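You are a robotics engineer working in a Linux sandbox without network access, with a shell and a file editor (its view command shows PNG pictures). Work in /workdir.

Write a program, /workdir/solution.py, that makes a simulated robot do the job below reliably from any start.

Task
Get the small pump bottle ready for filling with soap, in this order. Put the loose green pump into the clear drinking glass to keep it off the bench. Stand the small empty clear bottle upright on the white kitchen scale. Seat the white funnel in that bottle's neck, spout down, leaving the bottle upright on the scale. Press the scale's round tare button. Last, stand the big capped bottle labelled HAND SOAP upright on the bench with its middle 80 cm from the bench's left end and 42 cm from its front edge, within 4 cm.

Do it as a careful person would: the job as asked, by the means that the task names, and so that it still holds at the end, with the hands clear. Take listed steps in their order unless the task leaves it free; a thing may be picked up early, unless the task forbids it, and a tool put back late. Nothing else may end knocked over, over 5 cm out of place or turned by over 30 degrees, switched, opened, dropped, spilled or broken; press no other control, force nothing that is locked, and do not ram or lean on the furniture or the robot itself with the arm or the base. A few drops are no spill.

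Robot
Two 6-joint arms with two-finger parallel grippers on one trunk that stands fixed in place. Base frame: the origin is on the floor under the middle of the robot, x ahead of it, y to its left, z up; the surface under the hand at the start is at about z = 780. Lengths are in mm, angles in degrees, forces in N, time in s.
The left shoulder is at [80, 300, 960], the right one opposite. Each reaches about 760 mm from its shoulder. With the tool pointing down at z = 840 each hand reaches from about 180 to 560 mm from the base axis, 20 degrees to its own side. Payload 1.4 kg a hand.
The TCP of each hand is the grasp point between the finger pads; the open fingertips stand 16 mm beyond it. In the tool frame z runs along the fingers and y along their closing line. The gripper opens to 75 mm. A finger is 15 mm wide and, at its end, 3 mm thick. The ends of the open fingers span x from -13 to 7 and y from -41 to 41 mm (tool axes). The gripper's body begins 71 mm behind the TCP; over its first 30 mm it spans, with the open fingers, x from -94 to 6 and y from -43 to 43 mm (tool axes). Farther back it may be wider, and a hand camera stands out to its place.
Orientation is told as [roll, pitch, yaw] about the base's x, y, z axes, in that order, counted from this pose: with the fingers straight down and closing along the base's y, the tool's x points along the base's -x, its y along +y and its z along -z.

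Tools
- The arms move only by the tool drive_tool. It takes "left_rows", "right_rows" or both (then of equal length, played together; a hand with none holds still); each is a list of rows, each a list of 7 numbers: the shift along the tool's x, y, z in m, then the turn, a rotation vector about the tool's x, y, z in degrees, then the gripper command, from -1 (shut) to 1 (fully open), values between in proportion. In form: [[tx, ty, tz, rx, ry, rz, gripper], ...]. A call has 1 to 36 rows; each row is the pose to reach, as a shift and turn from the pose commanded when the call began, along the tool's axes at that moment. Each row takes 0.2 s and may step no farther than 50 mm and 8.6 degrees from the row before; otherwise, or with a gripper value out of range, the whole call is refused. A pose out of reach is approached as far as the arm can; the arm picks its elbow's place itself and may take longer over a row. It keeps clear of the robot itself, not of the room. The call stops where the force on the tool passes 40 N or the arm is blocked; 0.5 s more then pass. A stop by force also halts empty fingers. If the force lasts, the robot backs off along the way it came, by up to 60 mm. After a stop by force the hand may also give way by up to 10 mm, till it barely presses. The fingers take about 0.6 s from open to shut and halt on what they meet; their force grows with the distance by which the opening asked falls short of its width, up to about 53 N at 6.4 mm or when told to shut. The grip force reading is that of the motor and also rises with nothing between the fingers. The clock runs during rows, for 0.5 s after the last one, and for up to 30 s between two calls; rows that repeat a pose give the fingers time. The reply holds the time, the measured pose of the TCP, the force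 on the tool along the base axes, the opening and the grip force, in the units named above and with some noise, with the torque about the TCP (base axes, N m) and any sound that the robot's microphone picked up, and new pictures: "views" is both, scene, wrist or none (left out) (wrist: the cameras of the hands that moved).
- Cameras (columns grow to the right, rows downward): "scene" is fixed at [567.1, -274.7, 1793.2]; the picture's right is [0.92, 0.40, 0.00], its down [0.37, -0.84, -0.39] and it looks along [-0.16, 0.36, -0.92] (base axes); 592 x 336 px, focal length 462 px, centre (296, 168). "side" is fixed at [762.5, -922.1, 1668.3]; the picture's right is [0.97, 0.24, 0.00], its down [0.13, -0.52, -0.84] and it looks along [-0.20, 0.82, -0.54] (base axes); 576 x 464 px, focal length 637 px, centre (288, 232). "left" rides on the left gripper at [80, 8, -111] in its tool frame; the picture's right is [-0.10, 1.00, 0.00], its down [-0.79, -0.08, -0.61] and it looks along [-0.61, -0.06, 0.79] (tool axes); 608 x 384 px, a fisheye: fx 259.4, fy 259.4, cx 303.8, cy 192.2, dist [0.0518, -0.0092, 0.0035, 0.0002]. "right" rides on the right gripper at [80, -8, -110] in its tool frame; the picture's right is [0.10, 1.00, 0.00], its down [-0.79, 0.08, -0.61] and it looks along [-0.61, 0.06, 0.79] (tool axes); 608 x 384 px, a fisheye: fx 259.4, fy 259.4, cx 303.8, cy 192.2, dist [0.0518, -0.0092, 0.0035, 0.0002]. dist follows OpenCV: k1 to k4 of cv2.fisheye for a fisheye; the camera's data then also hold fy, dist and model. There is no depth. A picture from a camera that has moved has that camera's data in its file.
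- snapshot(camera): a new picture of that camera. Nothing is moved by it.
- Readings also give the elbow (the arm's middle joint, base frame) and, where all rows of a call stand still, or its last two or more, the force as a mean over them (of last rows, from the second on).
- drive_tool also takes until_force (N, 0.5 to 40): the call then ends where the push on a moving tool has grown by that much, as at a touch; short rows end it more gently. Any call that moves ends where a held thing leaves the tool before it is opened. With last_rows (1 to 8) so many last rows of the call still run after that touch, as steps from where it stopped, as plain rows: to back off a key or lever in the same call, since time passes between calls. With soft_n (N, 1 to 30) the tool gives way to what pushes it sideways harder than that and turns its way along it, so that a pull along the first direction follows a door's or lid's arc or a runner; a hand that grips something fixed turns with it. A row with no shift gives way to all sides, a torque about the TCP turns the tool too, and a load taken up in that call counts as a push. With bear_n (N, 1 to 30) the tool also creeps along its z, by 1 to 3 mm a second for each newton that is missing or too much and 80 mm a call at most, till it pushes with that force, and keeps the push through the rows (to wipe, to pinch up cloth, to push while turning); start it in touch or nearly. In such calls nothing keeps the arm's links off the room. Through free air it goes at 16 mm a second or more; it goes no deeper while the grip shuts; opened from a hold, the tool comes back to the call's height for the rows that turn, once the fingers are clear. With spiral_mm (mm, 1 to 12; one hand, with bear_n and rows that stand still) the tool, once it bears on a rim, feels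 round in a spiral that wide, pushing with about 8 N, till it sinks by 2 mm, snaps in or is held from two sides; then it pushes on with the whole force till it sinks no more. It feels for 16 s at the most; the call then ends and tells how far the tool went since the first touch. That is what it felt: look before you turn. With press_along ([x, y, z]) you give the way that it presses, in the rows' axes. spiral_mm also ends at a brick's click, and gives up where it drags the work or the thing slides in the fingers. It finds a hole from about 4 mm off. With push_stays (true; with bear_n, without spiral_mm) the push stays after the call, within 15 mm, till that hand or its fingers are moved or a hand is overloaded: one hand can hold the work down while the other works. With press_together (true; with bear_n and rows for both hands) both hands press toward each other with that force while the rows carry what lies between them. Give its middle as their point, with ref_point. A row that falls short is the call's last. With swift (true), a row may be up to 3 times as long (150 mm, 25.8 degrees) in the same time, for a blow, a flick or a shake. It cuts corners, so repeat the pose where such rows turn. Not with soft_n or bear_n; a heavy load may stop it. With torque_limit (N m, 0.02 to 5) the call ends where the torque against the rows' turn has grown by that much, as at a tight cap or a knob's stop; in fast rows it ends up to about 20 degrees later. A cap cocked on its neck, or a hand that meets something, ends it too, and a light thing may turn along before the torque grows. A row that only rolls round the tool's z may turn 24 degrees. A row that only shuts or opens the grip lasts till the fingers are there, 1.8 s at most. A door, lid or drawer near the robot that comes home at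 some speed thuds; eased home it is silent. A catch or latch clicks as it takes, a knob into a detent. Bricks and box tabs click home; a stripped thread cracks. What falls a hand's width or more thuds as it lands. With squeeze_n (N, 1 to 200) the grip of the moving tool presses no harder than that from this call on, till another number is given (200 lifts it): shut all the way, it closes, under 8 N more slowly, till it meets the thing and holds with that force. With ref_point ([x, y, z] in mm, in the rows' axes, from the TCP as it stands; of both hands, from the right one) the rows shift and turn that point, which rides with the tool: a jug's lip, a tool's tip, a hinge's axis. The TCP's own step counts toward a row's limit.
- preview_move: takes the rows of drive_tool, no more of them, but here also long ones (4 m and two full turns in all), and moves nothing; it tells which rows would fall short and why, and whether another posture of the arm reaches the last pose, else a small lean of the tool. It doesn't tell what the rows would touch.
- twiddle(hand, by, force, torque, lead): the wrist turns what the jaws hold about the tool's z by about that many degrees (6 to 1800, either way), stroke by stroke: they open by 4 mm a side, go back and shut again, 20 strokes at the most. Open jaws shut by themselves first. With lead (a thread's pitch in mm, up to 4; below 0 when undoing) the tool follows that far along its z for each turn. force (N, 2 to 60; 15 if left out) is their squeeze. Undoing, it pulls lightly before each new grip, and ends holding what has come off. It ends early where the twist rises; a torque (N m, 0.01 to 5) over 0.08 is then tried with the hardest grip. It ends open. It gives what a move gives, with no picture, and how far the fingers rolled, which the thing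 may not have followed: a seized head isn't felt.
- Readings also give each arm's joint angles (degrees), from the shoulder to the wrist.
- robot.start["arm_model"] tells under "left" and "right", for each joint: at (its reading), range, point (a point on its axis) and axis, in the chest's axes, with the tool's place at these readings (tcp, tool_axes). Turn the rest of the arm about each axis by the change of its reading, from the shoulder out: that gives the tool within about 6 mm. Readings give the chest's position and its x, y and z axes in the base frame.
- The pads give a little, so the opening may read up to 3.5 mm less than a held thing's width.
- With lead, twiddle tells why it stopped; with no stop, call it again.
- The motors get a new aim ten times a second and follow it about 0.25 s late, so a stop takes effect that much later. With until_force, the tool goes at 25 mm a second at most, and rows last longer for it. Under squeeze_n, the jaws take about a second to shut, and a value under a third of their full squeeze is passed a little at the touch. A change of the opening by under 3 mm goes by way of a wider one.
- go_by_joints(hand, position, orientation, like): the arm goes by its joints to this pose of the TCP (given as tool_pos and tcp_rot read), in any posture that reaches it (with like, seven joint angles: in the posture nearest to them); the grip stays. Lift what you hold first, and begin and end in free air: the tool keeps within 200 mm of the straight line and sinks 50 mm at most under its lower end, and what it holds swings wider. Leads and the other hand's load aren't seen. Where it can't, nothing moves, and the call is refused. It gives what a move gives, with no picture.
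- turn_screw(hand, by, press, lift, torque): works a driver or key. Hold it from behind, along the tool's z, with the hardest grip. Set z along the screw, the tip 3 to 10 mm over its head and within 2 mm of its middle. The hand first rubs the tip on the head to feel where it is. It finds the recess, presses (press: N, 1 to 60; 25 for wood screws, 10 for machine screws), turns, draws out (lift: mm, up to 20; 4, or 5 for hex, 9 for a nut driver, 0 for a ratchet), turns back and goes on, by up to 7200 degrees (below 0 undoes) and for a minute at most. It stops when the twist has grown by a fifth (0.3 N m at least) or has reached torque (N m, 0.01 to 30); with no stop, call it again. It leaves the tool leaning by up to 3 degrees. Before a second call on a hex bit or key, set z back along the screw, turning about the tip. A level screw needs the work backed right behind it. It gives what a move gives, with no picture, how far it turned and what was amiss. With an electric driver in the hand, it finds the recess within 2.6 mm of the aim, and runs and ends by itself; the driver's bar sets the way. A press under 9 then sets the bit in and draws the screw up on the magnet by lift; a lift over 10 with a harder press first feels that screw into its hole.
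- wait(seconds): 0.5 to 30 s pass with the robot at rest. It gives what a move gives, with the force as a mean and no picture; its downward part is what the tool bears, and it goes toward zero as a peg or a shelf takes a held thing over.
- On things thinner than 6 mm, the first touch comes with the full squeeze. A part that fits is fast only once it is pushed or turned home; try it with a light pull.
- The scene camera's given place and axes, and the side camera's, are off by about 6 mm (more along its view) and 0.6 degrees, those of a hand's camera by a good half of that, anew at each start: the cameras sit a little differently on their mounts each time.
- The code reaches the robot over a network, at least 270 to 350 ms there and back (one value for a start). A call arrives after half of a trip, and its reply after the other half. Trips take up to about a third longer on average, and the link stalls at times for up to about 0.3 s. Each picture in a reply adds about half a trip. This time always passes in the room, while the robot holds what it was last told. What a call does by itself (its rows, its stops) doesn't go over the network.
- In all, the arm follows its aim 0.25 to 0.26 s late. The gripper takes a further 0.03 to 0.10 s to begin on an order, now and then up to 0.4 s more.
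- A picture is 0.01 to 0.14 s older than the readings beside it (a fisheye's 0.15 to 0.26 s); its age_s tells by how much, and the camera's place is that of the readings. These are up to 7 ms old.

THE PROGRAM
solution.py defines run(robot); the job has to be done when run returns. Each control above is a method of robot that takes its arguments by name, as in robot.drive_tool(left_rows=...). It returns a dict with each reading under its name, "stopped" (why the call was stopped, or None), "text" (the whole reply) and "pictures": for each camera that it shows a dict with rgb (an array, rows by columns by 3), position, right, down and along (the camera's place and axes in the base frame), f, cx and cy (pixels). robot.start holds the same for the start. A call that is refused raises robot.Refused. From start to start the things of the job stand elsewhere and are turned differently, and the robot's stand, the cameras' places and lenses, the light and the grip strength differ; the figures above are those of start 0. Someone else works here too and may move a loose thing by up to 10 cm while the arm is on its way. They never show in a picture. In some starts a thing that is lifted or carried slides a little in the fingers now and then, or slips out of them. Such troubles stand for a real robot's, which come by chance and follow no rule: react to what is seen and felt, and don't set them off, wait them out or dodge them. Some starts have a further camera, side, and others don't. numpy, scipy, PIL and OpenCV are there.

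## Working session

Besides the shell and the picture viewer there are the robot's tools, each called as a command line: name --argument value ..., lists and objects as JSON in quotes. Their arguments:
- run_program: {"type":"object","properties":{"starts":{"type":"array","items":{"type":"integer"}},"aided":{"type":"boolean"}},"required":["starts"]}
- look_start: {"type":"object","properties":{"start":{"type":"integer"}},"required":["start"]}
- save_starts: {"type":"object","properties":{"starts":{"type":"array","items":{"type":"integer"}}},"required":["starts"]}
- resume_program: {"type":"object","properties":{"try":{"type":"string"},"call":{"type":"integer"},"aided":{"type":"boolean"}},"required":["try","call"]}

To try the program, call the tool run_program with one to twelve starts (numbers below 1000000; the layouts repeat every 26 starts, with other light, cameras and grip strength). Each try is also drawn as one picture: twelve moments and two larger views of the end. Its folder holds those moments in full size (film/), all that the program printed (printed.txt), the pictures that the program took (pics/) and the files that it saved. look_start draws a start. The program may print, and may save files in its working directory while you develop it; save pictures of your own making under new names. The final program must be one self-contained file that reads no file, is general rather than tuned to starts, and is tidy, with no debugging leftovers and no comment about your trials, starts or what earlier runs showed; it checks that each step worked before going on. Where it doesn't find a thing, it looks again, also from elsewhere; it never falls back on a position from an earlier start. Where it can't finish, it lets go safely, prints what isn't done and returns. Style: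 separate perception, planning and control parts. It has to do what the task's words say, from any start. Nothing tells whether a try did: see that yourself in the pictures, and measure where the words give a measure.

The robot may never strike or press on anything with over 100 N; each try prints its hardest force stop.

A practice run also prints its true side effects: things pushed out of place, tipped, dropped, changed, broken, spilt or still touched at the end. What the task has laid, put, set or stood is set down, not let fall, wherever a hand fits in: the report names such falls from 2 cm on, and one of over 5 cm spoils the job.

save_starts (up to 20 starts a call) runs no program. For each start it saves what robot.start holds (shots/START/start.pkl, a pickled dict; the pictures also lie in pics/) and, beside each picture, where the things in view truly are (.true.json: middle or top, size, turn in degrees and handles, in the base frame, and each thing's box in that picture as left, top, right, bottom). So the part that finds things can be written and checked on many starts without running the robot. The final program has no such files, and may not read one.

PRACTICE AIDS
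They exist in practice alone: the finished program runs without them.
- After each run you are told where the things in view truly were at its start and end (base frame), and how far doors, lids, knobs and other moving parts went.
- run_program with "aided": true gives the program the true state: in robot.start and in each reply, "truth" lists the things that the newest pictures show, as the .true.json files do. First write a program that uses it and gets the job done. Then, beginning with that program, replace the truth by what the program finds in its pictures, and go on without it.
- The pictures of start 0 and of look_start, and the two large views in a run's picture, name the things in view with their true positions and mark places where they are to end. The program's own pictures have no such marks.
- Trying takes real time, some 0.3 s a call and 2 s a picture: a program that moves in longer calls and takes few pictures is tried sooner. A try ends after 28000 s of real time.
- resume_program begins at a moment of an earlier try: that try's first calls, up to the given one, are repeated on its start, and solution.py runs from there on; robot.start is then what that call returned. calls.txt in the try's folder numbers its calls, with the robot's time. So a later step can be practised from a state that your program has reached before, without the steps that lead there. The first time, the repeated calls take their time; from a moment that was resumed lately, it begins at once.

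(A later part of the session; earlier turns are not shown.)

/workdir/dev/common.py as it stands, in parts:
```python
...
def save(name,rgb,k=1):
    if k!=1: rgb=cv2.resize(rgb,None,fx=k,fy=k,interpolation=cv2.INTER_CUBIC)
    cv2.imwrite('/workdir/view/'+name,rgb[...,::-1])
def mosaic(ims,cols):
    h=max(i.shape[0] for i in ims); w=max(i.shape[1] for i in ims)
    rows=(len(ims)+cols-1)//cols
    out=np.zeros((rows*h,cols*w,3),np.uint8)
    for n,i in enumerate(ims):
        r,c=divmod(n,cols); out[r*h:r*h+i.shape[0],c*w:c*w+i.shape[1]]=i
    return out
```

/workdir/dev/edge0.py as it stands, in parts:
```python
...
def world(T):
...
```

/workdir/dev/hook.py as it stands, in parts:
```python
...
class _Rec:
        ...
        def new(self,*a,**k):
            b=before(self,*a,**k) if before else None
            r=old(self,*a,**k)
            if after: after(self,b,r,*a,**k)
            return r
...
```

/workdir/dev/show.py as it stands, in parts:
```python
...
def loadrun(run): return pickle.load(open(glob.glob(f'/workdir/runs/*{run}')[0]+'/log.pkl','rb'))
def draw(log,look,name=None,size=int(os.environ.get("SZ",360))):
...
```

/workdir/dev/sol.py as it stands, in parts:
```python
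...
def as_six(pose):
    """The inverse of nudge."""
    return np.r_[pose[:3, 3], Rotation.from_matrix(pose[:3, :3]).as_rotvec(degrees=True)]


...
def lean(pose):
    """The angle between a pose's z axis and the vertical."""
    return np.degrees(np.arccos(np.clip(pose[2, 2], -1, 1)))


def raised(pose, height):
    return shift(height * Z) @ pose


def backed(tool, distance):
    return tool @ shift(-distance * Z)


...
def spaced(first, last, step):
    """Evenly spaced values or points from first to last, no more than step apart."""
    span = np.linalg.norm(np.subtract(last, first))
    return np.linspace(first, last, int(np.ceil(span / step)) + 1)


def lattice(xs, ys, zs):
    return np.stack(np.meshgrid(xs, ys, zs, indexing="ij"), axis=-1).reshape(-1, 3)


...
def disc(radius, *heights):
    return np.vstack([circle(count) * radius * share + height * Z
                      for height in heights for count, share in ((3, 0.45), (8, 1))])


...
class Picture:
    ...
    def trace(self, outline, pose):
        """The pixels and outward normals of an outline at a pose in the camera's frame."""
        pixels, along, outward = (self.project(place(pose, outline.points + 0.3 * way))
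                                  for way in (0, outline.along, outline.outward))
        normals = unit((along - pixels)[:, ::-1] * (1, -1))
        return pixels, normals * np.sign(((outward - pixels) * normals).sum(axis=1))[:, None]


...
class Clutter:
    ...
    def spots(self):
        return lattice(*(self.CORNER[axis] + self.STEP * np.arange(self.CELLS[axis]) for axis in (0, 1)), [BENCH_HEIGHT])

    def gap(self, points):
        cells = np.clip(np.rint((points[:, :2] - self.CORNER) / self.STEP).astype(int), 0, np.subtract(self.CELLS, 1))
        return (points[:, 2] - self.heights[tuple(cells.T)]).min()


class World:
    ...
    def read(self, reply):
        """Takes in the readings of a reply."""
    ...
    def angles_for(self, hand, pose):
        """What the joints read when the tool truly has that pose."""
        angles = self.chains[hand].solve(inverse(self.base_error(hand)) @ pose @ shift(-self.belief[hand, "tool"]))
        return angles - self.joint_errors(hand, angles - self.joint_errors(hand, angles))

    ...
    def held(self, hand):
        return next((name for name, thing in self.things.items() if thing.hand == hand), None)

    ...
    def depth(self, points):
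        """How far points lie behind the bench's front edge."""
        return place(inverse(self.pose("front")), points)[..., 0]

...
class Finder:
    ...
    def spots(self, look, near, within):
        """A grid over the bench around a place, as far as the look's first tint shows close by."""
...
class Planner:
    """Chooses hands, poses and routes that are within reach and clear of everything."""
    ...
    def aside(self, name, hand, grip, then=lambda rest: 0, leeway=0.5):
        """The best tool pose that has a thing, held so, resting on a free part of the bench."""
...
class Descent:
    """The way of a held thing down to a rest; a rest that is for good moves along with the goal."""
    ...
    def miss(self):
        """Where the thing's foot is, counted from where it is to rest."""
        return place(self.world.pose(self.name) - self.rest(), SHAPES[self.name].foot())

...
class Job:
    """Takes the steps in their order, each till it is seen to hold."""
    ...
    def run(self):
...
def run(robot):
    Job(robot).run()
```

```bash
cd /workdir/dev; ./tr 021_start25 12 52 170 | grep -v "SEEK_IN_HAND\|look .* \[[-0. ]*\] pum[0-9.]* grip" | head -130
```

```text
 12 look scene 0 fro0.79 sca0.89 soa0.60 pum0.77 fun0.97 gla0.94 bot0.54
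 12 look scene 0 fro0.80 sca0.89 soa0.60 pum0.77 fun0.97 gla0.94 bot0.54
 12 BRING pump
 12 plan grasp pump ('left', 0.6, 'tilt', 0)
 12 PICK pump
 13 move left t 45.9 [464.2 272. 922.6] err [-1.2 -2.1 2.6] F [-5. 2.2 -2.2] w 50.0
 14 look left [ 0.9 -3.5 -3. ] fro0.80 pum0.75 fun0.75 gla0.68
 15 move left t 48.9 [466.5 274.9 876.3] err [-0.1 1. 1.4] F [-0.4 -0.8 1.4] w 50.0
 16 look left [-1.2 -2.1 0.8] fro0.81 pum0.73 fun0.72 gla0.78
 17 move left t 52.0 [466.7 274.6 834.7] err [ 0.3 0.1 -0.1] F [ 3.1 -1. 1.1] w 50.0
 18 look left [ 0.3 -0. -0.1] fro0.74 pum0.69 fun0.78 gla0.93
 19 move left t 54.9 [467.3 274.6 799.2] err [ 0.3 -0.3 -0.7] F [ 0.3 -0.1 1.6] w 50.0
 20 look left [ 0.4 -0.2 0.1] fro0.63 pum0.59 fun0.78 gla0.97
 21 grip (0, 30) w 27.5 29.0
 22 look left [ 0.1 -0.1 0.1] fro0.65 pum0.61 fun0.81 gla0.97 grip [ -2.2 0.2 0.5 50.7 -76.4 -52. ]
 22 PUT_DOWN pump left
 23 true green pump [428, 307, 795] -> [427, 308, 818]
 23 move left t 60.7 [466.3 274.5 820.4] err [-0.8 0. -0.7] F [-0.9 0.3 -2. ] w 27.5
 24 look left [ 0.2 0.6 -0.6] fro0.67 pum0.67 fun0.75 gla0.92 grip [ -2.4 0. 0.9 51.4 -77.2 -51.1]
 24 LOWER left
 25 true green pump [427, 308, 818] -> [348, 266, 954]
 26 true green pump [348, 266, 954] -> [339, 259, 949]
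 26 move left t 71.9 [364.3 268.6 994.7] err [-0.1 0.9 1.1] F [ 1.5 -1.6 1.4] w 27.5
 27 look left [0.5 0.6 0.1] sca0.96 soa0.57 pum0.50 fun0.69 bot0.29 grip [ -2.6 0.1 1.7 51.5 -78.4 -50.6]
 27 TROUBLE the pump cannot be set down as it is held
 27 RECOVER left
 27 LOSE pump
 28 true green pump [339, 259, 949] -> [361, 252, 850]
 28 true tumbler [331, 253, 826] -> [347, 243, 833]
 29 move left t 83.9 [399.9 271.1 876.8] err [35.1 1.8 51.4] F [ 1.3 2.9 11.4] w 27.7
 30 true green pump [361, 252, 850] -> [350, 255, 848]
 30 true tumbler [347, 243, 833] -> [342, 248, 832]
 30 grip (50,) w 49.7 0.6
 31 grip (49.7,) w 49.7 0.0
 32 true green pump [350, 255, 848] -> [340, 245, 843]
 32 true tumbler [342, 248, 832] -> [334, 241, 826]
 32 move left t 90.2 [ 397.7 264.2 1054.3] err [ 1.1 -7.8 -1.8] F [ 0.5 -1.6 -2.1] w 49.7
 32 RECOVER right
 32 REVIEW
 33 move left t 94.4 [ 75.2 529.2 1051.8] err [-2.5 -1.1 0.8] F [ 1.2 0.3 -1.8] w 49.7
 34 look scene 0 fro0.80 sca0.89 soa0.61 fun0.97 gla0.18 bot0.51
 34 LOSE glass
 34 look scene 0 fro0.81 sca0.89 soa0.61 fun0.97 bot0.51
 34 LOCATE pump
 34 find pump scene 0.48[371. 271.] 0.44[370. 269.] 0.40[345. 252.] 0.29[341. 258.]
 34 find pump scene 0.69[372. 272.] 0.51[342. 258.] 0.38[345. 252.] 0.32[373. 265.]
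 34 VIEW
 35 move left t 99.5 [ 321.7 281.8 1003.6] err [-0.8 -1.4 2.2] F [-2.5 1.1 -0.9] w 49.7
 36 CHOOSE pump
 36 look left [0.5 0.2 0.7] fro0.87 sca0.93 soa0.50 fun0.66 bot0.55
 36 VIEW
 37 move left t 103.2 [ 215.8 276.3 1100.4] err [-0.7 1.2 1.6] F [1.5 2.1 3.6] w 49.7
 38 CHOOSE pump
 38 look left [1.2 0.1 2. ] fro0.58 soa0.59 fun0.59 bot0.66
 38 VIEW
 39 move left t 106.3 [ 216.4 266.5 1002.4] err [-0.6 -1.9 1.3] F [-0.7 0.6 1.1] w 49.7
 40 CHOOSE pump
 40 look left [ 0.5 -0.2 -0.7] fro0.48 sca0.80 soa0.52 bot0.55
 40 VIEW
 41 move left t 110.6 [ 329.5 240.9 1001.1] err [-0.2 -0.2 -0.4] F [-1.7 1.5 -0.9] w 49.7
 42 CHOOSE pump
 42 look left [ 0.9 -0.3 0.1] sca0.71 soa0.60 fun0.62 bot0.58
 43 move left t 115.4 [ 78. 532.1 1051. ] err [-0.6 1.6 -0.1] F [2.3 2.3 3.9] w 49.7
 44 find pump side 0.57[290. 323.] 0.52[283. 291.] 0.42[280. 324.] 0.41[279. 292.]
 44 find pump side 0.59[283. 290.] 0.44[279. 321.] 0.40[278. 290.] 0.31[284. 326.]
 44 VIEW
 45 move left t 120.5 [243.6 223. 944.4] err [-1.2 -2.1 0.2] F [ 2.2 -1.3 1. ] w 49.7
 46 CHOOSE pump
 46 look left [-0.7 -0.5 -0.6] fro0.82 sca0.73
 46 VIEW
 47 move left t 124.0 [ 283.2 241.2 1089. ] err [-1.8 2.4 3. ] F [1.5 1.2 0.2] w 49.7
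 48 CHOOSE pump
 48 look left [-0. 0.1 0.1] fro0.77 sca0.94 soa0.57 fun0.59 bot0.45
 48 VIEW
 49 move left t 127.0 [ 201. 340.7 1003.4] err [-0.4 2.1 1.9] F [ 1.7 -0.3 1.4] w 49.7
 50 CHOOSE pump
 50 look left [ 0.1 0.3 -0.3] fro0.54 sca0.83 bot0.72
 50 VIEW
 51 move left t 131.7 [282.9 270.7 952.1] err [-0. -0.1 1.7] F [-2.5 1.2 -1.1] w 49.7
 52 CHOOSE pump
 52 look left [ 0.3 0.8 -0. ] fro0.86 fun0.68 bot0.74
 52 VIEW
```

```bash
cd /workdir/dev; ./tr 021_start23 58 70 170 | grep -v "SEEK_IN_HAND" | head -50
```

```text
 58 move left t 132.8 [ 85.8 518.8 1041.5] err [-0.2 -1.1 0.1] F [0.4 0.5 0.8] w 75.0
 59 look scene 0 fro0.97 sca0.81 soa0.60 pum0.58 fun0.87 gla0.88 bot0.64 end0.94
 59 look scene 0 fro0.97 sca0.80 soa0.60 pum0.58 fun0.87 gla0.88 bot0.66 end0.94
 59 BRING funnel
 59 plan grasp funnel ('left', 1, 'tilt', 55)
 59 PICK funnel
 60 move left t 140.0 [555.7 12.6 916.3] err [-1.1 -0.9 -1. ] F [-6.8 5.1 0. ] w 75.0
 61 look left [ 0. 0.8 -0.1] soa0.58 fun0.83
 62 true small funnel [647, -41, 816] -> [705, -110, 799]
 62 move left t 142.9 [588. -4.7 892.1] err [-0.9 0.6 0.5] F [-4.7 2.9 0.4] w 75.0
 63 look left [-0.8 -1. -0.2] soa0.57 fun0.27
 63 SEEK_NEARBY funnel
 63 find funnel left 0.31[ 651. -178.] 0.28[ 689. -114.] 0.27[ 636. -149.] 0.26[ 797. -121.]
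 63 try funnel 0.32 [673. -56. 816.] 0 0
 63 try funnel 0.30 [687. -88. 816.] 0 0
 63 try funnel 0.37 [ 689. -114. 816.] 0 0
 63 LOSE funnel
 63 TROUBLE the funnel is not where it was
 63 RECOVER left
 64 move left t 146.8 [ 587.1 -6. 1013.7] err [-0.2 -0.4 1.3] F [-8.7 5.4 -4.5] w 75.0
 64 RECOVER right
 64 REVIEW
 65 move left t 153.2 [ 83.7 518.9 1040.7] err [-2.1 -0.7 -0.7] F [0. 2.2 2. ] w 75.0
 66 look scene 0 fro0.97 sca0.81 soa0.62 pum0.56 gla0.88 bot0.66 end0.94
 66 look scene 0 fro0.97 sca0.81 soa0.62 pum0.59 gla0.88 bot0.65 end0.94
 66 LOCATE funnel
 66 find funnel scene 0.61[ 573. -393.] 0.55[ 595. -436.] 0.55[ 637. -284.] 0.54[668. -93.]
 66 find funnel scene 0.77[ 718. -137.] 0.56[649. -87.] 0.51[742. -60.] 0.47[ 684. -149.]
 66 VIEW
 67 move right t 160.2 [ 554.9 -150.5 967.5] err [0.1 1.5 2. ] F [-7.8 -3.5 -2.6] w 75.0
 68 CHOOSE funnel
 68 look right [ 1. 2.2 -0.6] sca0.94 soa0.66 bot0.77 end0.87
 68 try funnel 0.77 [ 702. -108. 798.] 67 118
 68 try funnel 0.28 [681. -92. 799.] 67 -8
 68 try funnel 0.53 [705. -86. 794.] 74 -148
 68 try funnel 0.41 [ 693. -104. 800.] 65 -177
 68 look right [-0.2 -0.1 0.1] fun0.77
 68 look scene 0 fro0.97 sca0.81 soa0.62 pum0.59 gla0.87 bot0.65 end0.94 fun0.76
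 68 BRING funnel
 68 plan grasp funnel None
 68 TROUBLE no hand can take the funnel where it is
 68 RECOVER left
 68 RECOVER right
 69 move right t 163.7 [ 555.4 -149.5 996. ] err [-0.6 -0.6 -2.8] F [-2.6 -1.1 -2.2] w 75.0
 69 REVIEW
 70 move right t 168.9 [ 77.1 -527.5 1043.8] err [-2.3 -0.6 -0.9] F [ 1.1 -2. 2. ] w 75.0
```

```bash
cd /workdir/dev; ls | tr '\n' ' '; cat > rp.py <<'EOF'
from show import *
np.set_printoptions(suppress=True,precision=1,linewidth=200)
class Stop(BaseException): pass
class Fake:
    class Refused(Exception): pass
    def __init__(s,log,last): s.log=log;s.i=0;s.last=last;s.start=log[0][2]
    def __getattr__(s,n):
        if n.startswith('__'): raise AttributeError(n)
        def f(**k):
            s.i+=1
            if s.i>s.last: raise Stop()
            assert s.log[s.i][0]==n,(s.i,n,s.log[s.i][0])
            return s.log[s.i][2]
        return f
def replay(run,last):
    log,_,_=loadrun(run);job=Job(Fake(log,last))
    try: job.run()
    except Stop: pass
    return job
EOF
cat > t42.py <<'EOF'
from rp import *
import sol,time
old=Planner.release
def rel(self,name,hand,grip):
    r=old(self,name,hand,grip)
    if self.world.held(hand):
        print('release',r and (round(r.cost,1),self.world.angles_for(hand,r.tool),self.world.angles_for(hand,raised(r.tool,97)),self.world.angles_for(hand,backed(r.tool,75)),lean(r.thing)))
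        if not r:
            t=time.time();a=self.aside(name,hand,grip);print('aside',a and a.cost,time.time()-t)
            w=self.world;spots=lattice(spaced(200,700,50),spaced(-500,500,50),[780]);spots=spots[w.depth(spots)>90];print(len(spots),sum(w.clutter.gap(s+disc(60,5))>=0 for s in spots))
            raise Stop()
    else: print('  pre',hand,r and round(r.cost,1))
    return r
Planner.release=rel
o2=Descent.slant
def sl(self): r=o2(self);print('slant',r,self.miss());return r
Descent.slant=sl
replay('021_start25',27)
EOF
export OMP_NUM_THREADS=1; python t42.py
```

```text
build.py cam0.py common.py dbg.py e.py e1.py e2.py e3.py e4.py e5.py ed.py edge0.py err.pkl exp1.py exp2.py exp3.py hook.py lib0.py posed.pkl show.py sol.py stub.py t1.py t10.py t11.py t12.py t13.py t14.py t15.py t16.py t17.py t18.py t19.py t2.py t20.py t21.py t22.py t23.py t24.py t25.py t26.py t27.py t28.py t29.py t3.py t30.py t31.py t32.py t33.py t34.py t35.py t36.py t37.py t38.py t39.py t4.py t40.py t41.py t5.py t6.py t7.py t8.py t9.py tr tt.py v1.py v2.py x1.py x2.py x3.py x4.py   pre left 0.6
  pre left 3.8
release (np.float64(0.6), array([-22.5, -16.5, 144.2,   0.5, -36.2, -23.2]), array([-22.4, -27.9, 126.6,  29.5, -36.1, -23.1]), array([-38.4, -34.1, 141.2,  31.4, -47.9, -38. ]), np.float64(29.999999999999993))
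slant 28.691833623242406 [-41.5 -15.2 154.4]
release None
aside None 2.115323066711426
88 82
```

```bash
cd /workdir/dev; cat > t43.py <<'EOF'
from rp import *
log,looks,moves=loadrun('021_start25')
for i in (23,25,26): print(i,len(log[i][1]['left_rows']),log[i][2]['left_joint angles'],log[i][2]['left_tool_pos'],log[i][2]['left_tcp_rot'],[l for l in log[i][2]['text'].split('\n') if 'reach' in l or 'allow' in l])
for m in moves[8:14]: print(m[0],m[2],m[4])
for l in looks:
    if l[0] in (24,27): print(l[0],{n:as_six(p).round(1).tolist() for n,p in l[3].items() if n in('glass','pump')})
EOF
export OMP_NUM_THREADS=1; python t43.py; sed -n '/^class Belief/,/^class Tracker/p' ../src/d_perception.py
```

```text
23 6 [7.5, 44.7, 0.0, 79.8, 56.7, 89.1, -40.0] [463.1, 273.1, 818.3] [-1.4, 0.3, -47.5] ["left joints allow a turn about the tool's z of: [70.0, -160.0]"]
25 36 [15.1, -19.6, 0.0, 129.6, 24.1, 111.3, 10.7] [381.6, 267.7, 989.4] [10.0, -48.9, 0.1] ["left joints allow a turn about the tool's z of: [130.0, -110.0]"]
26 7 [22.1, -28.2, 0.0, 140.5, 15.5, 125.9, 22.5] [362.6, 267.5, 989.2] [3.3, -60.2, 16.5] ["left joints allow a turn about the tool's z of: [150.0, -90.0]"]
left [-7.8 41.2 59.1 80.9  0.8 39.4] [-7.7 41.3 58.6 81.4  0.6 39.3]
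left [-7.5 43.6 64.5 72.9  0.9 39.9] [-7.4 44.  63.8 73.5  1.  40. ]
left [-7.4 46.5 67.6 66.8  0.9 40.1] [-7.4 46.7 67.5 66.7  0.9 40. ]
left [-7.4 44.8 65.6 70.7  1.  40. ] [-7.5 44.7 66.  70.4  0.9 40. ]
left [-22.4 -27.9 126.6  29.5 -36.1 -23.1] [-22.2 -28.3 126.7  29.3 -35.9 -22.5]
left [-22.4   6.5 152.1 -30.8 -36.1 -22.7] [-21.8   4.5 150.5 -41.1 -40.9 -22. ]
24 {'pump': [468.2, 273.4, 818.9, -18.4, 102.8, -84.5], 'glass': [335.1, 256.1, 780.5, -0.0, -0.0, 0.0]}
24 {'pump': [468.4, 273.2, 818.5, -18.1, 102.4, -84.5], 'glass': [335.1, 256.1, 780.5, -0.0, -0.0, 0.0]}
24 {'pump': [468.4, 273.1, 818.5, -17.9, 102.4, -84.3], 'glass': [335.1, 256.1, 780.5, -0.0, -0.0, 0.0]}
27 {'pump': [367.3, 270.3, 996.3, -20.2, 21.5, -43.9], 'glass': [335.3, 256.0, 780.5, -0.0, -0.0, 0.0]}
27 {'pump': [368.1, 270.7, 996.4, -19.3, 20.1, -43.0], 'glass': [335.3, 256.0, 780.5, -0.0, -0.0, 0.0]}
27 {'pump': [363.4, 269.3, 1011.5, -41.7, 43.2, -40.2], 'glass': [335.3, 256.0, 780.5, -0.0, -0.0, 0.0]}
class Belief:
    """A joint normal estimate of named groups of small corrections."""

    def __init__(self):
        self.mean, self.covariance, self.slots = np.zeros(0), np.zeros((0, 0)), {}

    def __getitem__(self, name):
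        return self.mean[self.slots[name]]

    def fade(self, name, keep, added):
        """Keeps that share of a group and adds doubt: a covariance, or standard deviations."""
        added = np.diag(np.square(added)) if np.ndim(added) == 1 else added
        if name not in self.slots:
            self.slots[name] = slice(len(self.mean), len(self.mean) + len(added))
            self.mean, self.covariance = np.pad(self.mean, (0, len(added))), np.pad(self.covariance, (0, len(added)))
        slot = self.slots[name]
        scale = np.ones(len(self.mean))
        scale[slot] = keep
        self.mean = self.mean * scale
        self.covariance = self.covariance * np.outer(scale, scale)
        self.covariance[slot, slot] += added

    def root(self):
        values, vectors = np.linalg.eigh(self.covariance)
        return vectors * np.sqrt(np.maximum(values, 0))

    def sensitivity(self, pose_of, names):
        """How a pose moves with each correction: one 3 x 4 matrix each, to apply to world points."""
        result = np.zeros((len(self.mean), 3, 4))
        back = inverse(pose_of())
        for name in names:
            for index in range(self.slots[name].start, self.slots[name].stop):
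                self.mean[index] += 1e-3
                result[index] = (pose_of() @ back - np.eye(4))[:3] * 1e3
                self.mean[index] -= 1e-3
        return result


@dataclass
class Thing:
    """A thing with its first guessed pose, in the world or in the tool's frame of a hand."""
    shape: Shape
    anchor: np.ndarray
    hand: str = None


class Clutter:
    """How high unknown things on the bench may reach, on a grid."""

    STEP, CORNER, CELLS = 15.0, np.array([-300.0, -1050.0]), (100, 140)

    def __init__(self):
        self.heights = np.zeros(self.CELLS)

    def spots(self):
        return lattice(*(self.CORNER[axis] + self.STEP * np.arange(self.CELLS[axis]) for axis in (0, 1)), [BENCH_HEIGHT])

    def gap(self, points):
        cells = np.clip(np.rint((points[:, :2] - self.CORNER) / self.STEP).astype(int), 0, np.subtract(self.CELLS, 1))
        return (points[:, 2] - self.heights[tuple(cells.T)]).min()


class World:
    """Where the things, the hands and the cameras truly are.

    The arms' readings and the cameras' stated places are off by millimetres and degrees, so
    their errors are estimated along with the things' poses.
    """

    PLAY = np.array([0.17, 0.15, 0.15, 0.17, 0.17, 0.17])

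    def __init__(self, start):
        self.chains = {hand: Chain(start, hand) for hand in HANDS}
        self.belief, self.things, self.angles, self.opening, self.force = Belief(), {}, {}, {}, {}
        self.clutter = Clutter()
        for camera in ("scene", "side"):
            self.belief.fade(camera, 0, [5, 5, 10, 0.5, 0.5, 0.5])
        for hand in HANDS:
            self.belief.fade(hand, 0, [2, 2, 4.5, 0.35, 0.35, 0.35])
            self.belief.fade((hand, "base"), 0, [14, 6, 5, 0.5, 0.8, 0])
            self.belief.fade((hand, "tool"), 0, [2, 2, 2])
            self.belief.fade((hand, "zero"), 0, [1.5, 2, 2, 2.5, 2.5, 2.5])
            self.belief.fade((hand, "flex"), 0, [0, 0.3, 0.5, 0.5, 0, 0])
            self.belief.fade((hand, "play"), 0, self.PLAY)
        self.read(start)

    def read(self, reply):
        """Takes in the readings of a reply."""
        for hand in HANDS:
            pose = shift(reply[hand + "_tool_pos"])
            pose[:3, :3] = Rotation.from_euler("xyz", reply[hand + "_tcp_rot"], degrees=True).as_matrix()
            angles = self.chains[hand].solve(pose @ pointing(0, 0))
            moved = abs(angles - self.angles.get(hand, angles))
            keep = np.exp(-length(moved) / 80 - 0.3 * np.clip(moved - 0.15, 0, 1))
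            self.belief.fade((hand, "play"), keep, self.PLAY * np.sqrt(1 - keep**2))
            self.angles[hand], self.opening[hand] = angles, reply[hand + "_width"]
            self.force[hand] = np.array(reply[hand + "_wrist_force"])

    def joint_errors(self, hand, angles):
        return self.belief[hand, "zero"] + self.belief[hand, "play"] + self.belief[hand, "flex"] * Chain.burdens(angles)

    def base_error(self, hand):
        base = self.chains[hand].base
        return shift(base) @ nudge(self.belief[hand, "base"]) @ shift(-base)

    def links(self, hand, angles=None):
        """The true poses of an arm's links when its joints read so, or as they read now."""
        angles = self.angles[hand] if angles is None else angles
        links = self.base_error(hand) @ np.array(self.chains[hand].links(angles + self.joint_errors(hand, angles)))
        links[TOOL_LINK] = links[TOOL_LINK] @ shift(self.belief[hand, "tool"])
        return links

    def tool(self, hand, angles=None):
        return self.links(hand, angles)[TOOL_LINK]

    def angles_for(self, hand, pose):
        """What the joints read when the tool truly has that pose."""
        angles = self.chains[hand].solve(inverse(self.base_error(hand)) @ pose @ shift(-self.belief[hand, "tool"]))
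        return angles - self.joint_errors(hand, angles - self.joint_errors(hand, angles))

    def camera(self, picture):
        pose = picture.stated @ nudge(self.belief[picture.camera])
        if picture.camera in HANDS:
            hand = picture.camera
            return self.tool(hand) @ inverse(self.chains[hand].tool(self.angles[hand])) @ pose
        return pose

    def pose(self, name):
        thing = self.things[name]
        pose = thing.anchor @ nudge(self.belief[name])
        return self.tool(thing.hand) @ pose if thing.hand else pose

    def position(self, name, point=(0, 0, 0)):
        return place(self.pose(name), point)

    def grip(self, name):
        """A held thing's pose in the tool's frame."""
        return self.things[name].anchor @ nudge(self.belief[name])

    def held(self, hand):
        return next((name for name, thing in self.things.items() if thing.hand == hand), None)

    def put(self, name, pose, doubt, hand=None, shape=None):
        """Starts a thing afresh at a pose, free or in a hand."""
        self.things[name] = Thing(shape or SHAPES[name], inverse(self.tool(hand)) @ pose if hand else pose, hand)
        self.doubt(name, doubt, keep=0)

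    def doubt(self, name, deviations, keep=1):
        """Adds doubt about a thing's shift and turn in the world's axes, or about the grasp point in the tool's."""
        thing = self.things[name]
        effect = np.kron(np.eye(2), thing.anchor[:3, :3].T)
        if thing.hand:
            effect[:3, 3:] = thing.anchor[:3, :3].T @ np.radians(np.cross(np.eye(3), thing.anchor[:3, 3])).T
        self.belief.fade(name, keep, effect @ np.diag(np.square(deviations)) @ effect.T)

    def rest(self, name, pose, spread):
        """Starts a thing afresh where it stands or lies, its place known to about that spread."""
        if name == "pump" or lean(pose) > 20:
            self.put(name, pose, [spread, spread, 2, 4, 4, 8])
            self.belief.fade(name, 1, [0, 0, 0, 0, 0, 15])
        elif pose[2, 3] > BENCH_HEIGHT + 50:
            self.put(name, pose, [spread, spread, 2, 3, 3, 1])
        else:
            upright = shift(pose[:3, 3]) @ turn(bearing(pose[:3, 0]) * Z)
            self.put(name, upright, [spread, spread, 0.3, 0.1, 0.1, 30 if name == "bottle" else 2])

    def middle(self, name):
        return self.position(name, SHAPES[name].middle())

    def grounded(self, points):
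        """The points of the bench, or of the scale, that lie under the given ones."""
        points = np.array(points, float)
        points[..., 2] = BENCH_HEIGHT
        if "scale" in self.things:
            points[..., 2] += SCALE_TOP * (SHAPES["scale"].distance(place(inverse(self.pose("scale")), points)) < 3)
        return points

    def depth(self, points):
        """How far points lie behind the bench's front edge."""
        return place(inverse(self.pose("front")), points)[..., 0]

    @contextlib.contextmanager
    def trial(self):
        """Takes back, afterwards, all that was learnt within."""
        saved = copy.deepcopy(self.belief), dict(self.things)
        try:
            yield
        finally:
            self.belief, self.things = saved

    @staticmethod
    def arm_groups(hand):
        return [(hand, part) for part in ("base", "zero", "flex", "play", "tool")] if hand in HANDS else []

    def pieces(self, hand, angles=None, opening=None):
        """The convex pieces of an arm with its hand and camera, as point sets in the world."""
        links = self.links(hand, angles)
        fingers = hand_pieces(hand, self.opening[hand] if opening is None else opening)
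        return [place(links[link], points)
                for link, points in CAMERA_PIECES + LINK_PIECES + [(TOOL_LINK, piece) for piece in fingers]]

    def mask_robot(self, picture):
        back = inverse(self.camera(picture))
        for hand in HANDS:
            own = hand == picture.camera
            for piece in self.pieces(hand)[len(CAMERA_PIECES) if own else 0:]:
                picture.cover(place(back, piece), 3)


class Sighting:
    """One thing's outline as it should show in a picture, and the edges found across it."""

    STEP = 0.5

    def __init__(self, pixels, normals, cues, gains, noise, picture, now):
        self.pixels, self.normals, self.gains, self.noise, self.now = pixels, normals, gains, noise, now.copy()
        self.reach = float(np.clip(np.ceil(3.5 * length(gains).max()), 6, 50))
        self.offsets = np.arange(-self.reach, self.reach + 0.1, self.STEP)
        across = pixels[:, None] + normals[:, None] * self.offsets[:, None]
        self.profiles = picture.responses(cues, across, normals[:, None]) * picture.shows(across)
        self.rows = np.arange(len(pixels))
        self.share = min(1.0, 16 / len(pixels))
        self.match(now)

    def columns(self, offsets):
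        return np.clip(np.rint((offsets + self.reach) / self.STEP).astype(int), 1, len(self.offsets) - 2)

    def expected(self, state):
        return self.gains @ (state - self.now)

    def match(self, state):
        """Finds, for each point, the edge next to where the state puts it."""
        near = np.exp(-(self.offsets - self.expected(state)[:, None]) ** 2 / 8)
        column = self.columns(self.offsets[np.argmax(soft(self.profiles, 0.1) * near, axis=1)])
        for _ in range(3):
            before, peak, after = (self.profiles[self.rows, column + step] for step in (-1, 0, 1))
            top = np.clip((after - before) / np.maximum(4 * peak - 2 * before - 2 * after, 1e-6), -1, 1)
            self.found = self.offsets[column] + self.STEP * top
            column = self.columns(self.found)
        self.strength = soft(np.maximum(peak, 0) ** 2, 0.03**2)

    def agreement(self, state):
        """For each point, from 0 to 1, how well a clear edge lies where the state puts it."""
        return self.strength / (1 + ((self.found - self.expected(state)) / (2.5 * self.noise)) ** 2) ** 2

    def merit(self, blur):
        """The profiles' worth for a search that is still that many pixels coarse."""
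        wide = ndimage.maximum_filter1d(soft(self.profiles, 0.06), 2 * int(blur / self.STEP / 2) + 1, axis=1)
        return ndimage.gaussian_filter1d(wide, blur / self.STEP / 2, axis=1)


class Tracker:
```

```bash
cd /workdir/dev; ./tr 021_start25 24 27 170 | grep look; export OMP_NUM_THREADS=1; cat > t44.py <<'EOF'
from rp import *
log,looks,moves=loadrun('021_start25')
L=[l for l in looks if l[0]==24][:1]+[l for l in looks if l[0]==27][::2]
save('a.png',mosaic([draw(log,l,'pump',420) for l in L],3))
EOF
python t44.py; sed -n '/^class Tracker/,$p' ../src/d_perception.py
```

```text
 24 look left [ 0.2 0.6 -0.6] fro0.67 pum0.67 fun0.75 gla0.92 grip [ -2.4 0. 0.9 51.4 -77.2 -51.1]
 24 look left [-0. -0. -0.] pum0.67 grip [ -2.7 -0. 1.3 51.3 -77.6 -50.9]
 24 look left [-0. -0. -0.] pum0.67 grip [ -2.7 -0. 1.3 51.1 -77.7 -50.7]
 27 look left [0.5 0.6 0.1] sca0.96 soa0.57 pum0.50 fun0.69 bot0.29 grip [ -2.6 0.1 1.7 51.5 -78.4 -50.6]
 27 look left [ 0. -0. -0.] pum0.50 grip [ -3.1 0.2 2.5 51.3 -80.3 -49.7]
 27 look left [-0. -0. 0.] pum0.61 grip [-14.1 0.4 -9. 33.7 -53.1 -59. ]
class Tracker:
    """Corrects the world so that the things' outlines fall on the edges in a picture.

    A state is a correction of the belief, in units of the belief's own doubt.
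    """

    SEEN = 0.4

    def __init__(self, world):
        self.world = world
        self.random = np.random.default_rng(0)
        self.mounted, self.shown = set(), {}

    def prepare(self, camera, data):
        """A picture with the robot masked; a hand's camera is first aligned on its own fingers."""
        world, picture = self.world, Picture(camera, data)
        if camera in HANDS and camera not in self.mounted and world.opening[camera] > FULL_OPENING - 0.5:
            world.put("fingers", world.tool(camera), [0.2] * 6, camera, gripper_shape(camera))
            if self.observe(picture, ["fingers"]).get("fingers", 0) > 0.7:
                self.mounted.add(camera)
            del world.things["fingers"]
        world.mask_robot(picture)
        return picture

    def observe(self, picture, names=None, near=False):
        """Takes a picture in; tells, from 0 to 1, how well each thing in view was seen."""
        belief = self.world.belief
        mean, root = belief.mean.copy(), belief.root()
        state, spread = np.zeros(len(mean)), np.eye(len(mean))
        support = {}
        for stage in ("fine", "fine") if near else ("all", "all", "each", "fine"):
            belief.mean = mean + root @ state
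            sightings = self.sightings(picture, names or list(self.world.things), root, state)
            if not sightings:
                belief.mean = mean
                return {}
            if stage == "all":
                state = self.search(list(sightings.values()), state, spread)
                spread = 0.3 * spread
                continue
            if stage == "each":
                support = self.search_each(sightings, state)
            seen = [sighting for name, sighting in sightings.items() if near or support.get(name, 0) > self.SEEN]
            state, spread = self.fit(seen, state)
        belief.mean, belief.covariance = mean + root @ state, root @ spread @ root.T
        return {name: float(sighting.agreement(state).mean()) for name, sighting in sightings.items()}

    def unexplained(self, picture, name):
        """A copy of a picture without the edges that belong to known things other than this one."""
        picture = copy.copy(picture)
        back, edges = inverse(self.world.camera(picture)), np.zeros_like(picture.open)
        for other, thing in self.world.things.items():
            if other != name:
                pose = back @ self.world.pose(other)
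                outline = thing.shape.outline(inverse(pose)[:3, 3])
                strokes = outline.points[:, None] + outline.along[:, None] * np.array([[-1], [1]]) * (3 if thing.shape.solids else 8)
                cv2.polylines(edges, picture.project(place(pose, strokes)).round().astype(np.int32), False, 1, 5)
        picture.open = picture.open * (1 - edges)
        return picture

    def try_out(self, picture, name, pose, spread):
        """How well a picture bears out that a thing rests near a pose, and the pose that fits best."""
        with self.world.trial():
            self.world.rest(name, pose, spread)
            support = self.observe(picture, [name]).get(name, 0)
            return support * min(1, self.shown[name] / 0.4), self.world.pose(name)

    def sightings(self, picture, names, root, state):
        world = self.world
        camera = world.camera(picture)
        back, eye = inverse(camera), camera[:3, 3]
        camera_motion = world.belief.sensitivity(lambda: world.camera(picture),
                                                 [picture.camera] + world.arm_groups(picture.camera))
        poses = {name: world.pose(name) for name in world.things}
        result = {}
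        for name in names:
            thing, pose = world.things[name], poses[name]
            outline = thing.shape.outline(place(inverse(pose), eye))
            pixels, normals = picture.trace(outline, back @ pose)
            keep = np.unique(np.c_[pixels // 3, outline.cues], axis=0, return_index=True)[1]
            whole, keep = len(keep), keep[picture.shows(pixels[keep])]
            for other, other_pose in poses.items():
                into = inverse(other_pose)
                keep = keep[~world.things[other].shape.hides(place(into @ pose, outline.points[keep]), place(into, eye))]
            self.shown[name] = len(keep) / max(whole, 1)
            if len(keep) < 10:
                continue
            points, pixels, normals = place(pose, outline.points[keep]), pixels[keep], normals[keep]
            slopes = np.stack([((picture.project(place(back, points + 0.1 * axis)) - pixels) * normals).sum(axis=1) * 10
                               for axis in (X, Y, Z)], axis=1)
            motion = world.belief.sensitivity(lambda: world.pose(name), [name] + world.arm_groups(thing.hand))
            levers = slopes[:, :, None] * np.c_[points, np.ones(len(points))][:, None]
            gains = levers.reshape(-1, 12) @ (motion - camera_motion).reshape(-1, 12).T @ root
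            noise = np.hypot(0.45, 0.45 * length(slopes))
            result[name] = Sighting(pixels, normals, outline.cues[keep], gains, noise, picture, state)
        return result

    def search(self, sightings, centre, spread):
        """The state near centre that lays most of the outlines on edges, by narrowing random trials."""
        root = np.linalg.cholesky(spread + 1e-9 * np.eye(len(spread)))
        gains = np.vstack([sighting.gains for sighting in sightings]) @ root
        _, sizes, ways = np.linalg.svd(gains, full_matrices=False)
        ways = ways[:8] @ root.T
        extent = length(sizes) / np.sqrt(len(gains))
        middle, scatter = np.zeros(len(ways)), 2 * np.eye(len(ways))
        for blur in np.geomspace(np.clip(extent, 1.5, 12), 1.2, 8 if extent > 3 else 3):
            trials = self.random.multivariate_normal(middle, scatter, 1500 if extent > 3 else 300)
            scores = -0.3 * (trials**2).sum(axis=1)
            for sighting in sightings:
                offsets = sighting.expected(centre) + trials @ (sighting.gains @ ways.T).T
                scores += sighting.merit(blur)[sighting.rows, sighting.columns(offsets)].sum(axis=1)
            best = trials[np.argsort(-scores)[:len(trials) // 15]]
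            middle, scatter = best.mean(axis=0), 1.4 * np.cov(best.T)
        return centre + middle @ ways

    def search_each(self, sightings, state):
        """Seeks each thing within the doubt that the others leave; tells how well it is seen."""
        support = {name: sighting.agreement(state).mean() for name, sighting in sightings.items()}
        for name in sorted(sightings, key=support.get, reverse=True):
            sighting = sightings[name]
            others = [sightings[other] for other in sightings if other != name and support[other] > self.SEEN]
            fits = []
            for guess in (state, self.search([sighting], *self.fit(others, state))):
                sighting.match(guess)
                fitted = self.fit(others + [sighting], guess)[0]
                sighting.match(fitted)
                fits.append((sighting.agreement(fitted).mean(), fitted))
            support[name], fitted = max(fits, key=lambda fit: fit[0])
            sighting.match(fitted)
            if support[name] > self.SEEN:
                state[:] = fitted
        return support

    @staticmethod
    def fit(sightings, state):
        """The robust least-squares state for the matched edges, and its covariance."""
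        for _ in range(6):
            normal, pull = np.eye(len(state)), np.zeros(len(state))
            for sighting in sightings:
                weighted = sighting.gains.T * (sighting.share * sighting.agreement(state) / sighting.noise**2)
                normal += weighted @ sighting.gains
                pull += weighted @ (sighting.found + sighting.gains @ sighting.now)
            state = np.linalg.solve(normal, pull)
        return state, np.linalg.inv(normal)
```

View /workdir/view/a.png

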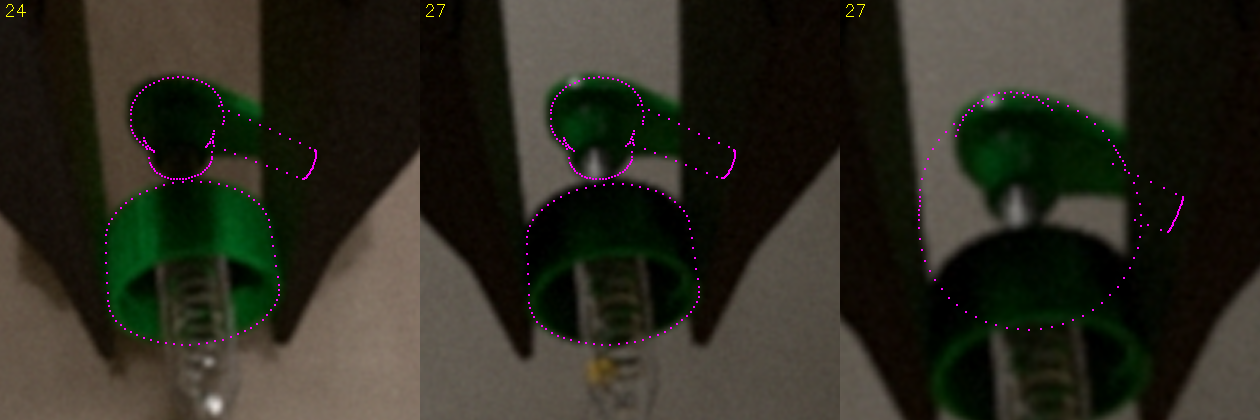

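```bash
cd /workdir/dev; cat > t45.py <<'EOF'
import glob,re,sys,numpy as np
for f in sorted(glob.glob('/workdir/runs/0[12]*/trace.txt')):
    L=open(f).read().split('\n')
    for i,l in enumerate(L):
        if 'SEEK_IN_HAND' in l:
            n=l.split()[-1][:3]
            j=i-1;base=[]
            while ' look ' in L[j]:
                base+=[float(x) for x in re.findall(n+r'([0-9.]+)',L[j])];j-=1
            g0=[x for x in L[j+1:i] if 'grip' in x]
            k=i+1;new=[]
            while ' look ' in L[k]: new.append(L[k]);k+=1
            if len(base)!=1 or not g0: continue
            for x in new:
                v=re.findall(n+r'([0-9.]+)',x)
                if v and float(v[0])>base[0]+0.07: print(f.split('/')[-2],l.split()[0],n,base[0],g0[0].split('grip')[1],'->',v[0],x.split('grip')[1])
EOF
python t45.py | sed 's/  */ /g'
```

```text
017_start1 85 fun 0.52 [ 60.9 1.3 32.7 6.5 -111.2 -4. ] -> 0.69 [ 58.7 3.4 27.6 9.4 -127.3 0.1]
018_start1 22 pum 0.59 [ -2.5 0.1 1.6 51.5 -75.8 -52.7] -> 0.66 [ -0.9 -0. -0.7 50.5 -74.4 -52.7]
018_start1 22 pum 0.59 [ -2.5 0.1 1.6 51.5 -75.8 -52.7] -> 0.68 [ -0.8 0. -0.7 50.1 -74.5 -52.4]
018_start12 20 pum 0.6 [ -0.7 0.6 6. 56.6 -98.2 -40.8] -> 0.69 [ 0.2 0.7 4.8 55.6 -96.6 -41.1]
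018_start12 20 pum 0.6 [ -0.7 0.6 6. 56.6 -98.2 -40.8] -> 0.70 [ -0.1 0.8 5. 54.3 -96.7 -40.1]
018_start6 22 pum 0.64 [ -1.7 0.1 2.7 50.6 -77.4 -52.8] -> 0.72 [ -0.5 0.3 0.9 47.5 -77.1 -49.9]
018_start7 28 pum 0.53 [ -2.2 0.5 5.4 53.4 -75.7 -52.1] -> 0.61 [ -4.2 -0.1 8.1 54.1 -77.2 -52.9]
019_start17 22 pum 0.58 [ -1.1 0.4 1.7 49.5 -76.6 -52.1] -> 0.65 [ 0.1 0.4 -0.3 47. -75.7 -50.4]
020_start0 63 bot 0.43 [ 36.1 -1.7 61.6 -107.3 -108.2 30.5] -> 0.59 [ 31.2 -0.3 77.9 -111.4 -112.4 26.8]
020_start0 63 bot 0.43 [ 36.1 -1.7 61.6 -107.3 -108.2 30.5] -> 0.61 [ 31.4 -0.3 78.8 -110.2 -112.4 27.7]
020_start17 22 pum 0.59 [ -1.6 0.3 0.9 50.1 -76.1 -52.8] -> 0.66 [ -0.2 0.4 -1.3 49.7 -74.3 -53.3]
020_start17 27 pum 0.5 [ -0.6 0.2 2.7 53. -75.6 -50.6] -> 0.60 [ -3.3 -0.1 6.3 54.1 -77.3 -50.4]
020_start17 27 pum 0.5 [ -0.6 0.2 2.7 53. -75.6 -50.6] -> 0.61 [ -3.4 -0. 6.5 54.2 -77.5 -50.8]
020_start18 23 pum 0.63 [ -1.3 -0.2 4.6 51.1 -76.5 -51.9] -> 0.72 [ 0.1 -0.5 2.6 50.3 -75.4 -52.5]
020_start18 23 pum 0.63 [ -1.3 -0.2 4.6 51.1 -76.5 -51.9] -> 0.72 [ 0.2 -0.5 2.4 50.7 -75.2 -52.9]
020_start5 115 soa 0.63 [ 135.4 -0.2 102.2 24.8 -124.2 -12.7] -> 0.75 [ 130.3 0.4 107.2 25.4 -128.3 -11.5]
020_start5 115 soa 0.63 [ 135.4 -0.2 102.2 24.8 -124.2 -12.7] -> 0.76 [ 130. 0.7 107.5 24.6 -128.7 -10.8]
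021_start24 22 pum 0.6 [ -1.3 -0.2 0.6 48.7 -76.6 -50.9] -> 0.68 [ 0.5 -0.3 -1.5 48.2 -75.8 -50.6]
021_start24 22 pum 0.6 [ -1.3 -0.2 0.6 48.7 -76.6 -50.9] -> 0.67 [ 0.6 -0.3 -1.7 47.4 -76. -49.6]
021_start25 22 pum 0.61 [ -2.2 0.2 0.5 50.7 -76.4 -52. ] -> 0.69 [ -1. 0.2 -1.1 49.9 -75.8 -51.6]
021_start25 22 pum 0.61 [ -2.2 0.2 0.5 50.7 -76.4 -52. ] -> 0.68 [ -1. 0.3 -1.2 49.2 -76. -50.8]
021_start25 27 pum 0.5 [ -2.6 0.1 1.7 51.5 -78.4 -50.6] -> 0.61 [-14.1 0.4 -9. 33.7 -53.1 -59. ]
021_start28 26 pum 0.32 [ -2.2 -0.4 6.9 51.5 -68.7 -58.1] -> 0.45 [ -1.9 0.1 5.1 49.9 -72.3 -56.9]
021_start28 26 pum 0.32 [ -2.2 -0.4 6.9 51.5 -68.7 -58.1] -> 0.49 [ -8.4 -0.1 21. 65.6 -92.2 -49.5]
021_start34 24 pum 0.6 [ -2.2 0.2 4.8 51.8 -76.6 -54.6] -> 0.69 [ -0.8 0.4 2.5 50.1 -74.9 -53.9]
021_start34 24 pum 0.6 [ -2.2 0.2 4.8 51.8 -76.6 -54.6] -> 0.71 [ -0.7 0.5 2.3 48.1 -75.5 -51.7]
021_start34 29 pum 0.59 [ -2.3 0.2 5.5 48.7 -78.1 -47.7] -> 0.66 [ -4. 0.1 7.9 48.8 -78.7 -47.2]
021_start34 51 bot 0.52 [ 60.5 -0.3 40.3 19.6 -120.5 -10.8] -> 0.70 [ 73. -0.3 48.6 16.4 -123.5 -8.6]
021_start34 51 bot 0.52 [ 60.5 -0.3 40.3 19.6 -120.5 -10.8] -> 0.78 [ 74.2 -0.3 47.4 6.5 -123.8 -3.4]
021_start35 22 pum 0.63 [ -2.4 0.7 2.5 50.7 -77.1 -52.7] -> 0.71 [ -0.7 0.8 0.1 48.3 -76. -51.1]
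021_start36 50 bot 0.66 [ 42.4 1.4 56.7 -73.8 -127.3 25.1] -> 0.75 [ 43.2 0.7 55.4 -78.4 -121.9 27.9]
021_start36 50 bot 0.66 [ 42.4 1.4 56.7 -73.8 -127.3 25.1] -> 0.78 [ 42.7 0.5 58.4 -87.6 -118.3 29.7]
021_start37 22 pum 0.58 [ -1.3 0.8 2.3 49. -78.7 -51.6] -> 0.67 [ 0.1 1.1 -0.3 47.8 -76.7 -51. ]
021_start37 22 pum 0.58 [ -1.3 0.8 2.3 49. -78.7 -51.6] -> 0.67 [ 0.4 1. -0.7 47. -76.9 -50.2]
```

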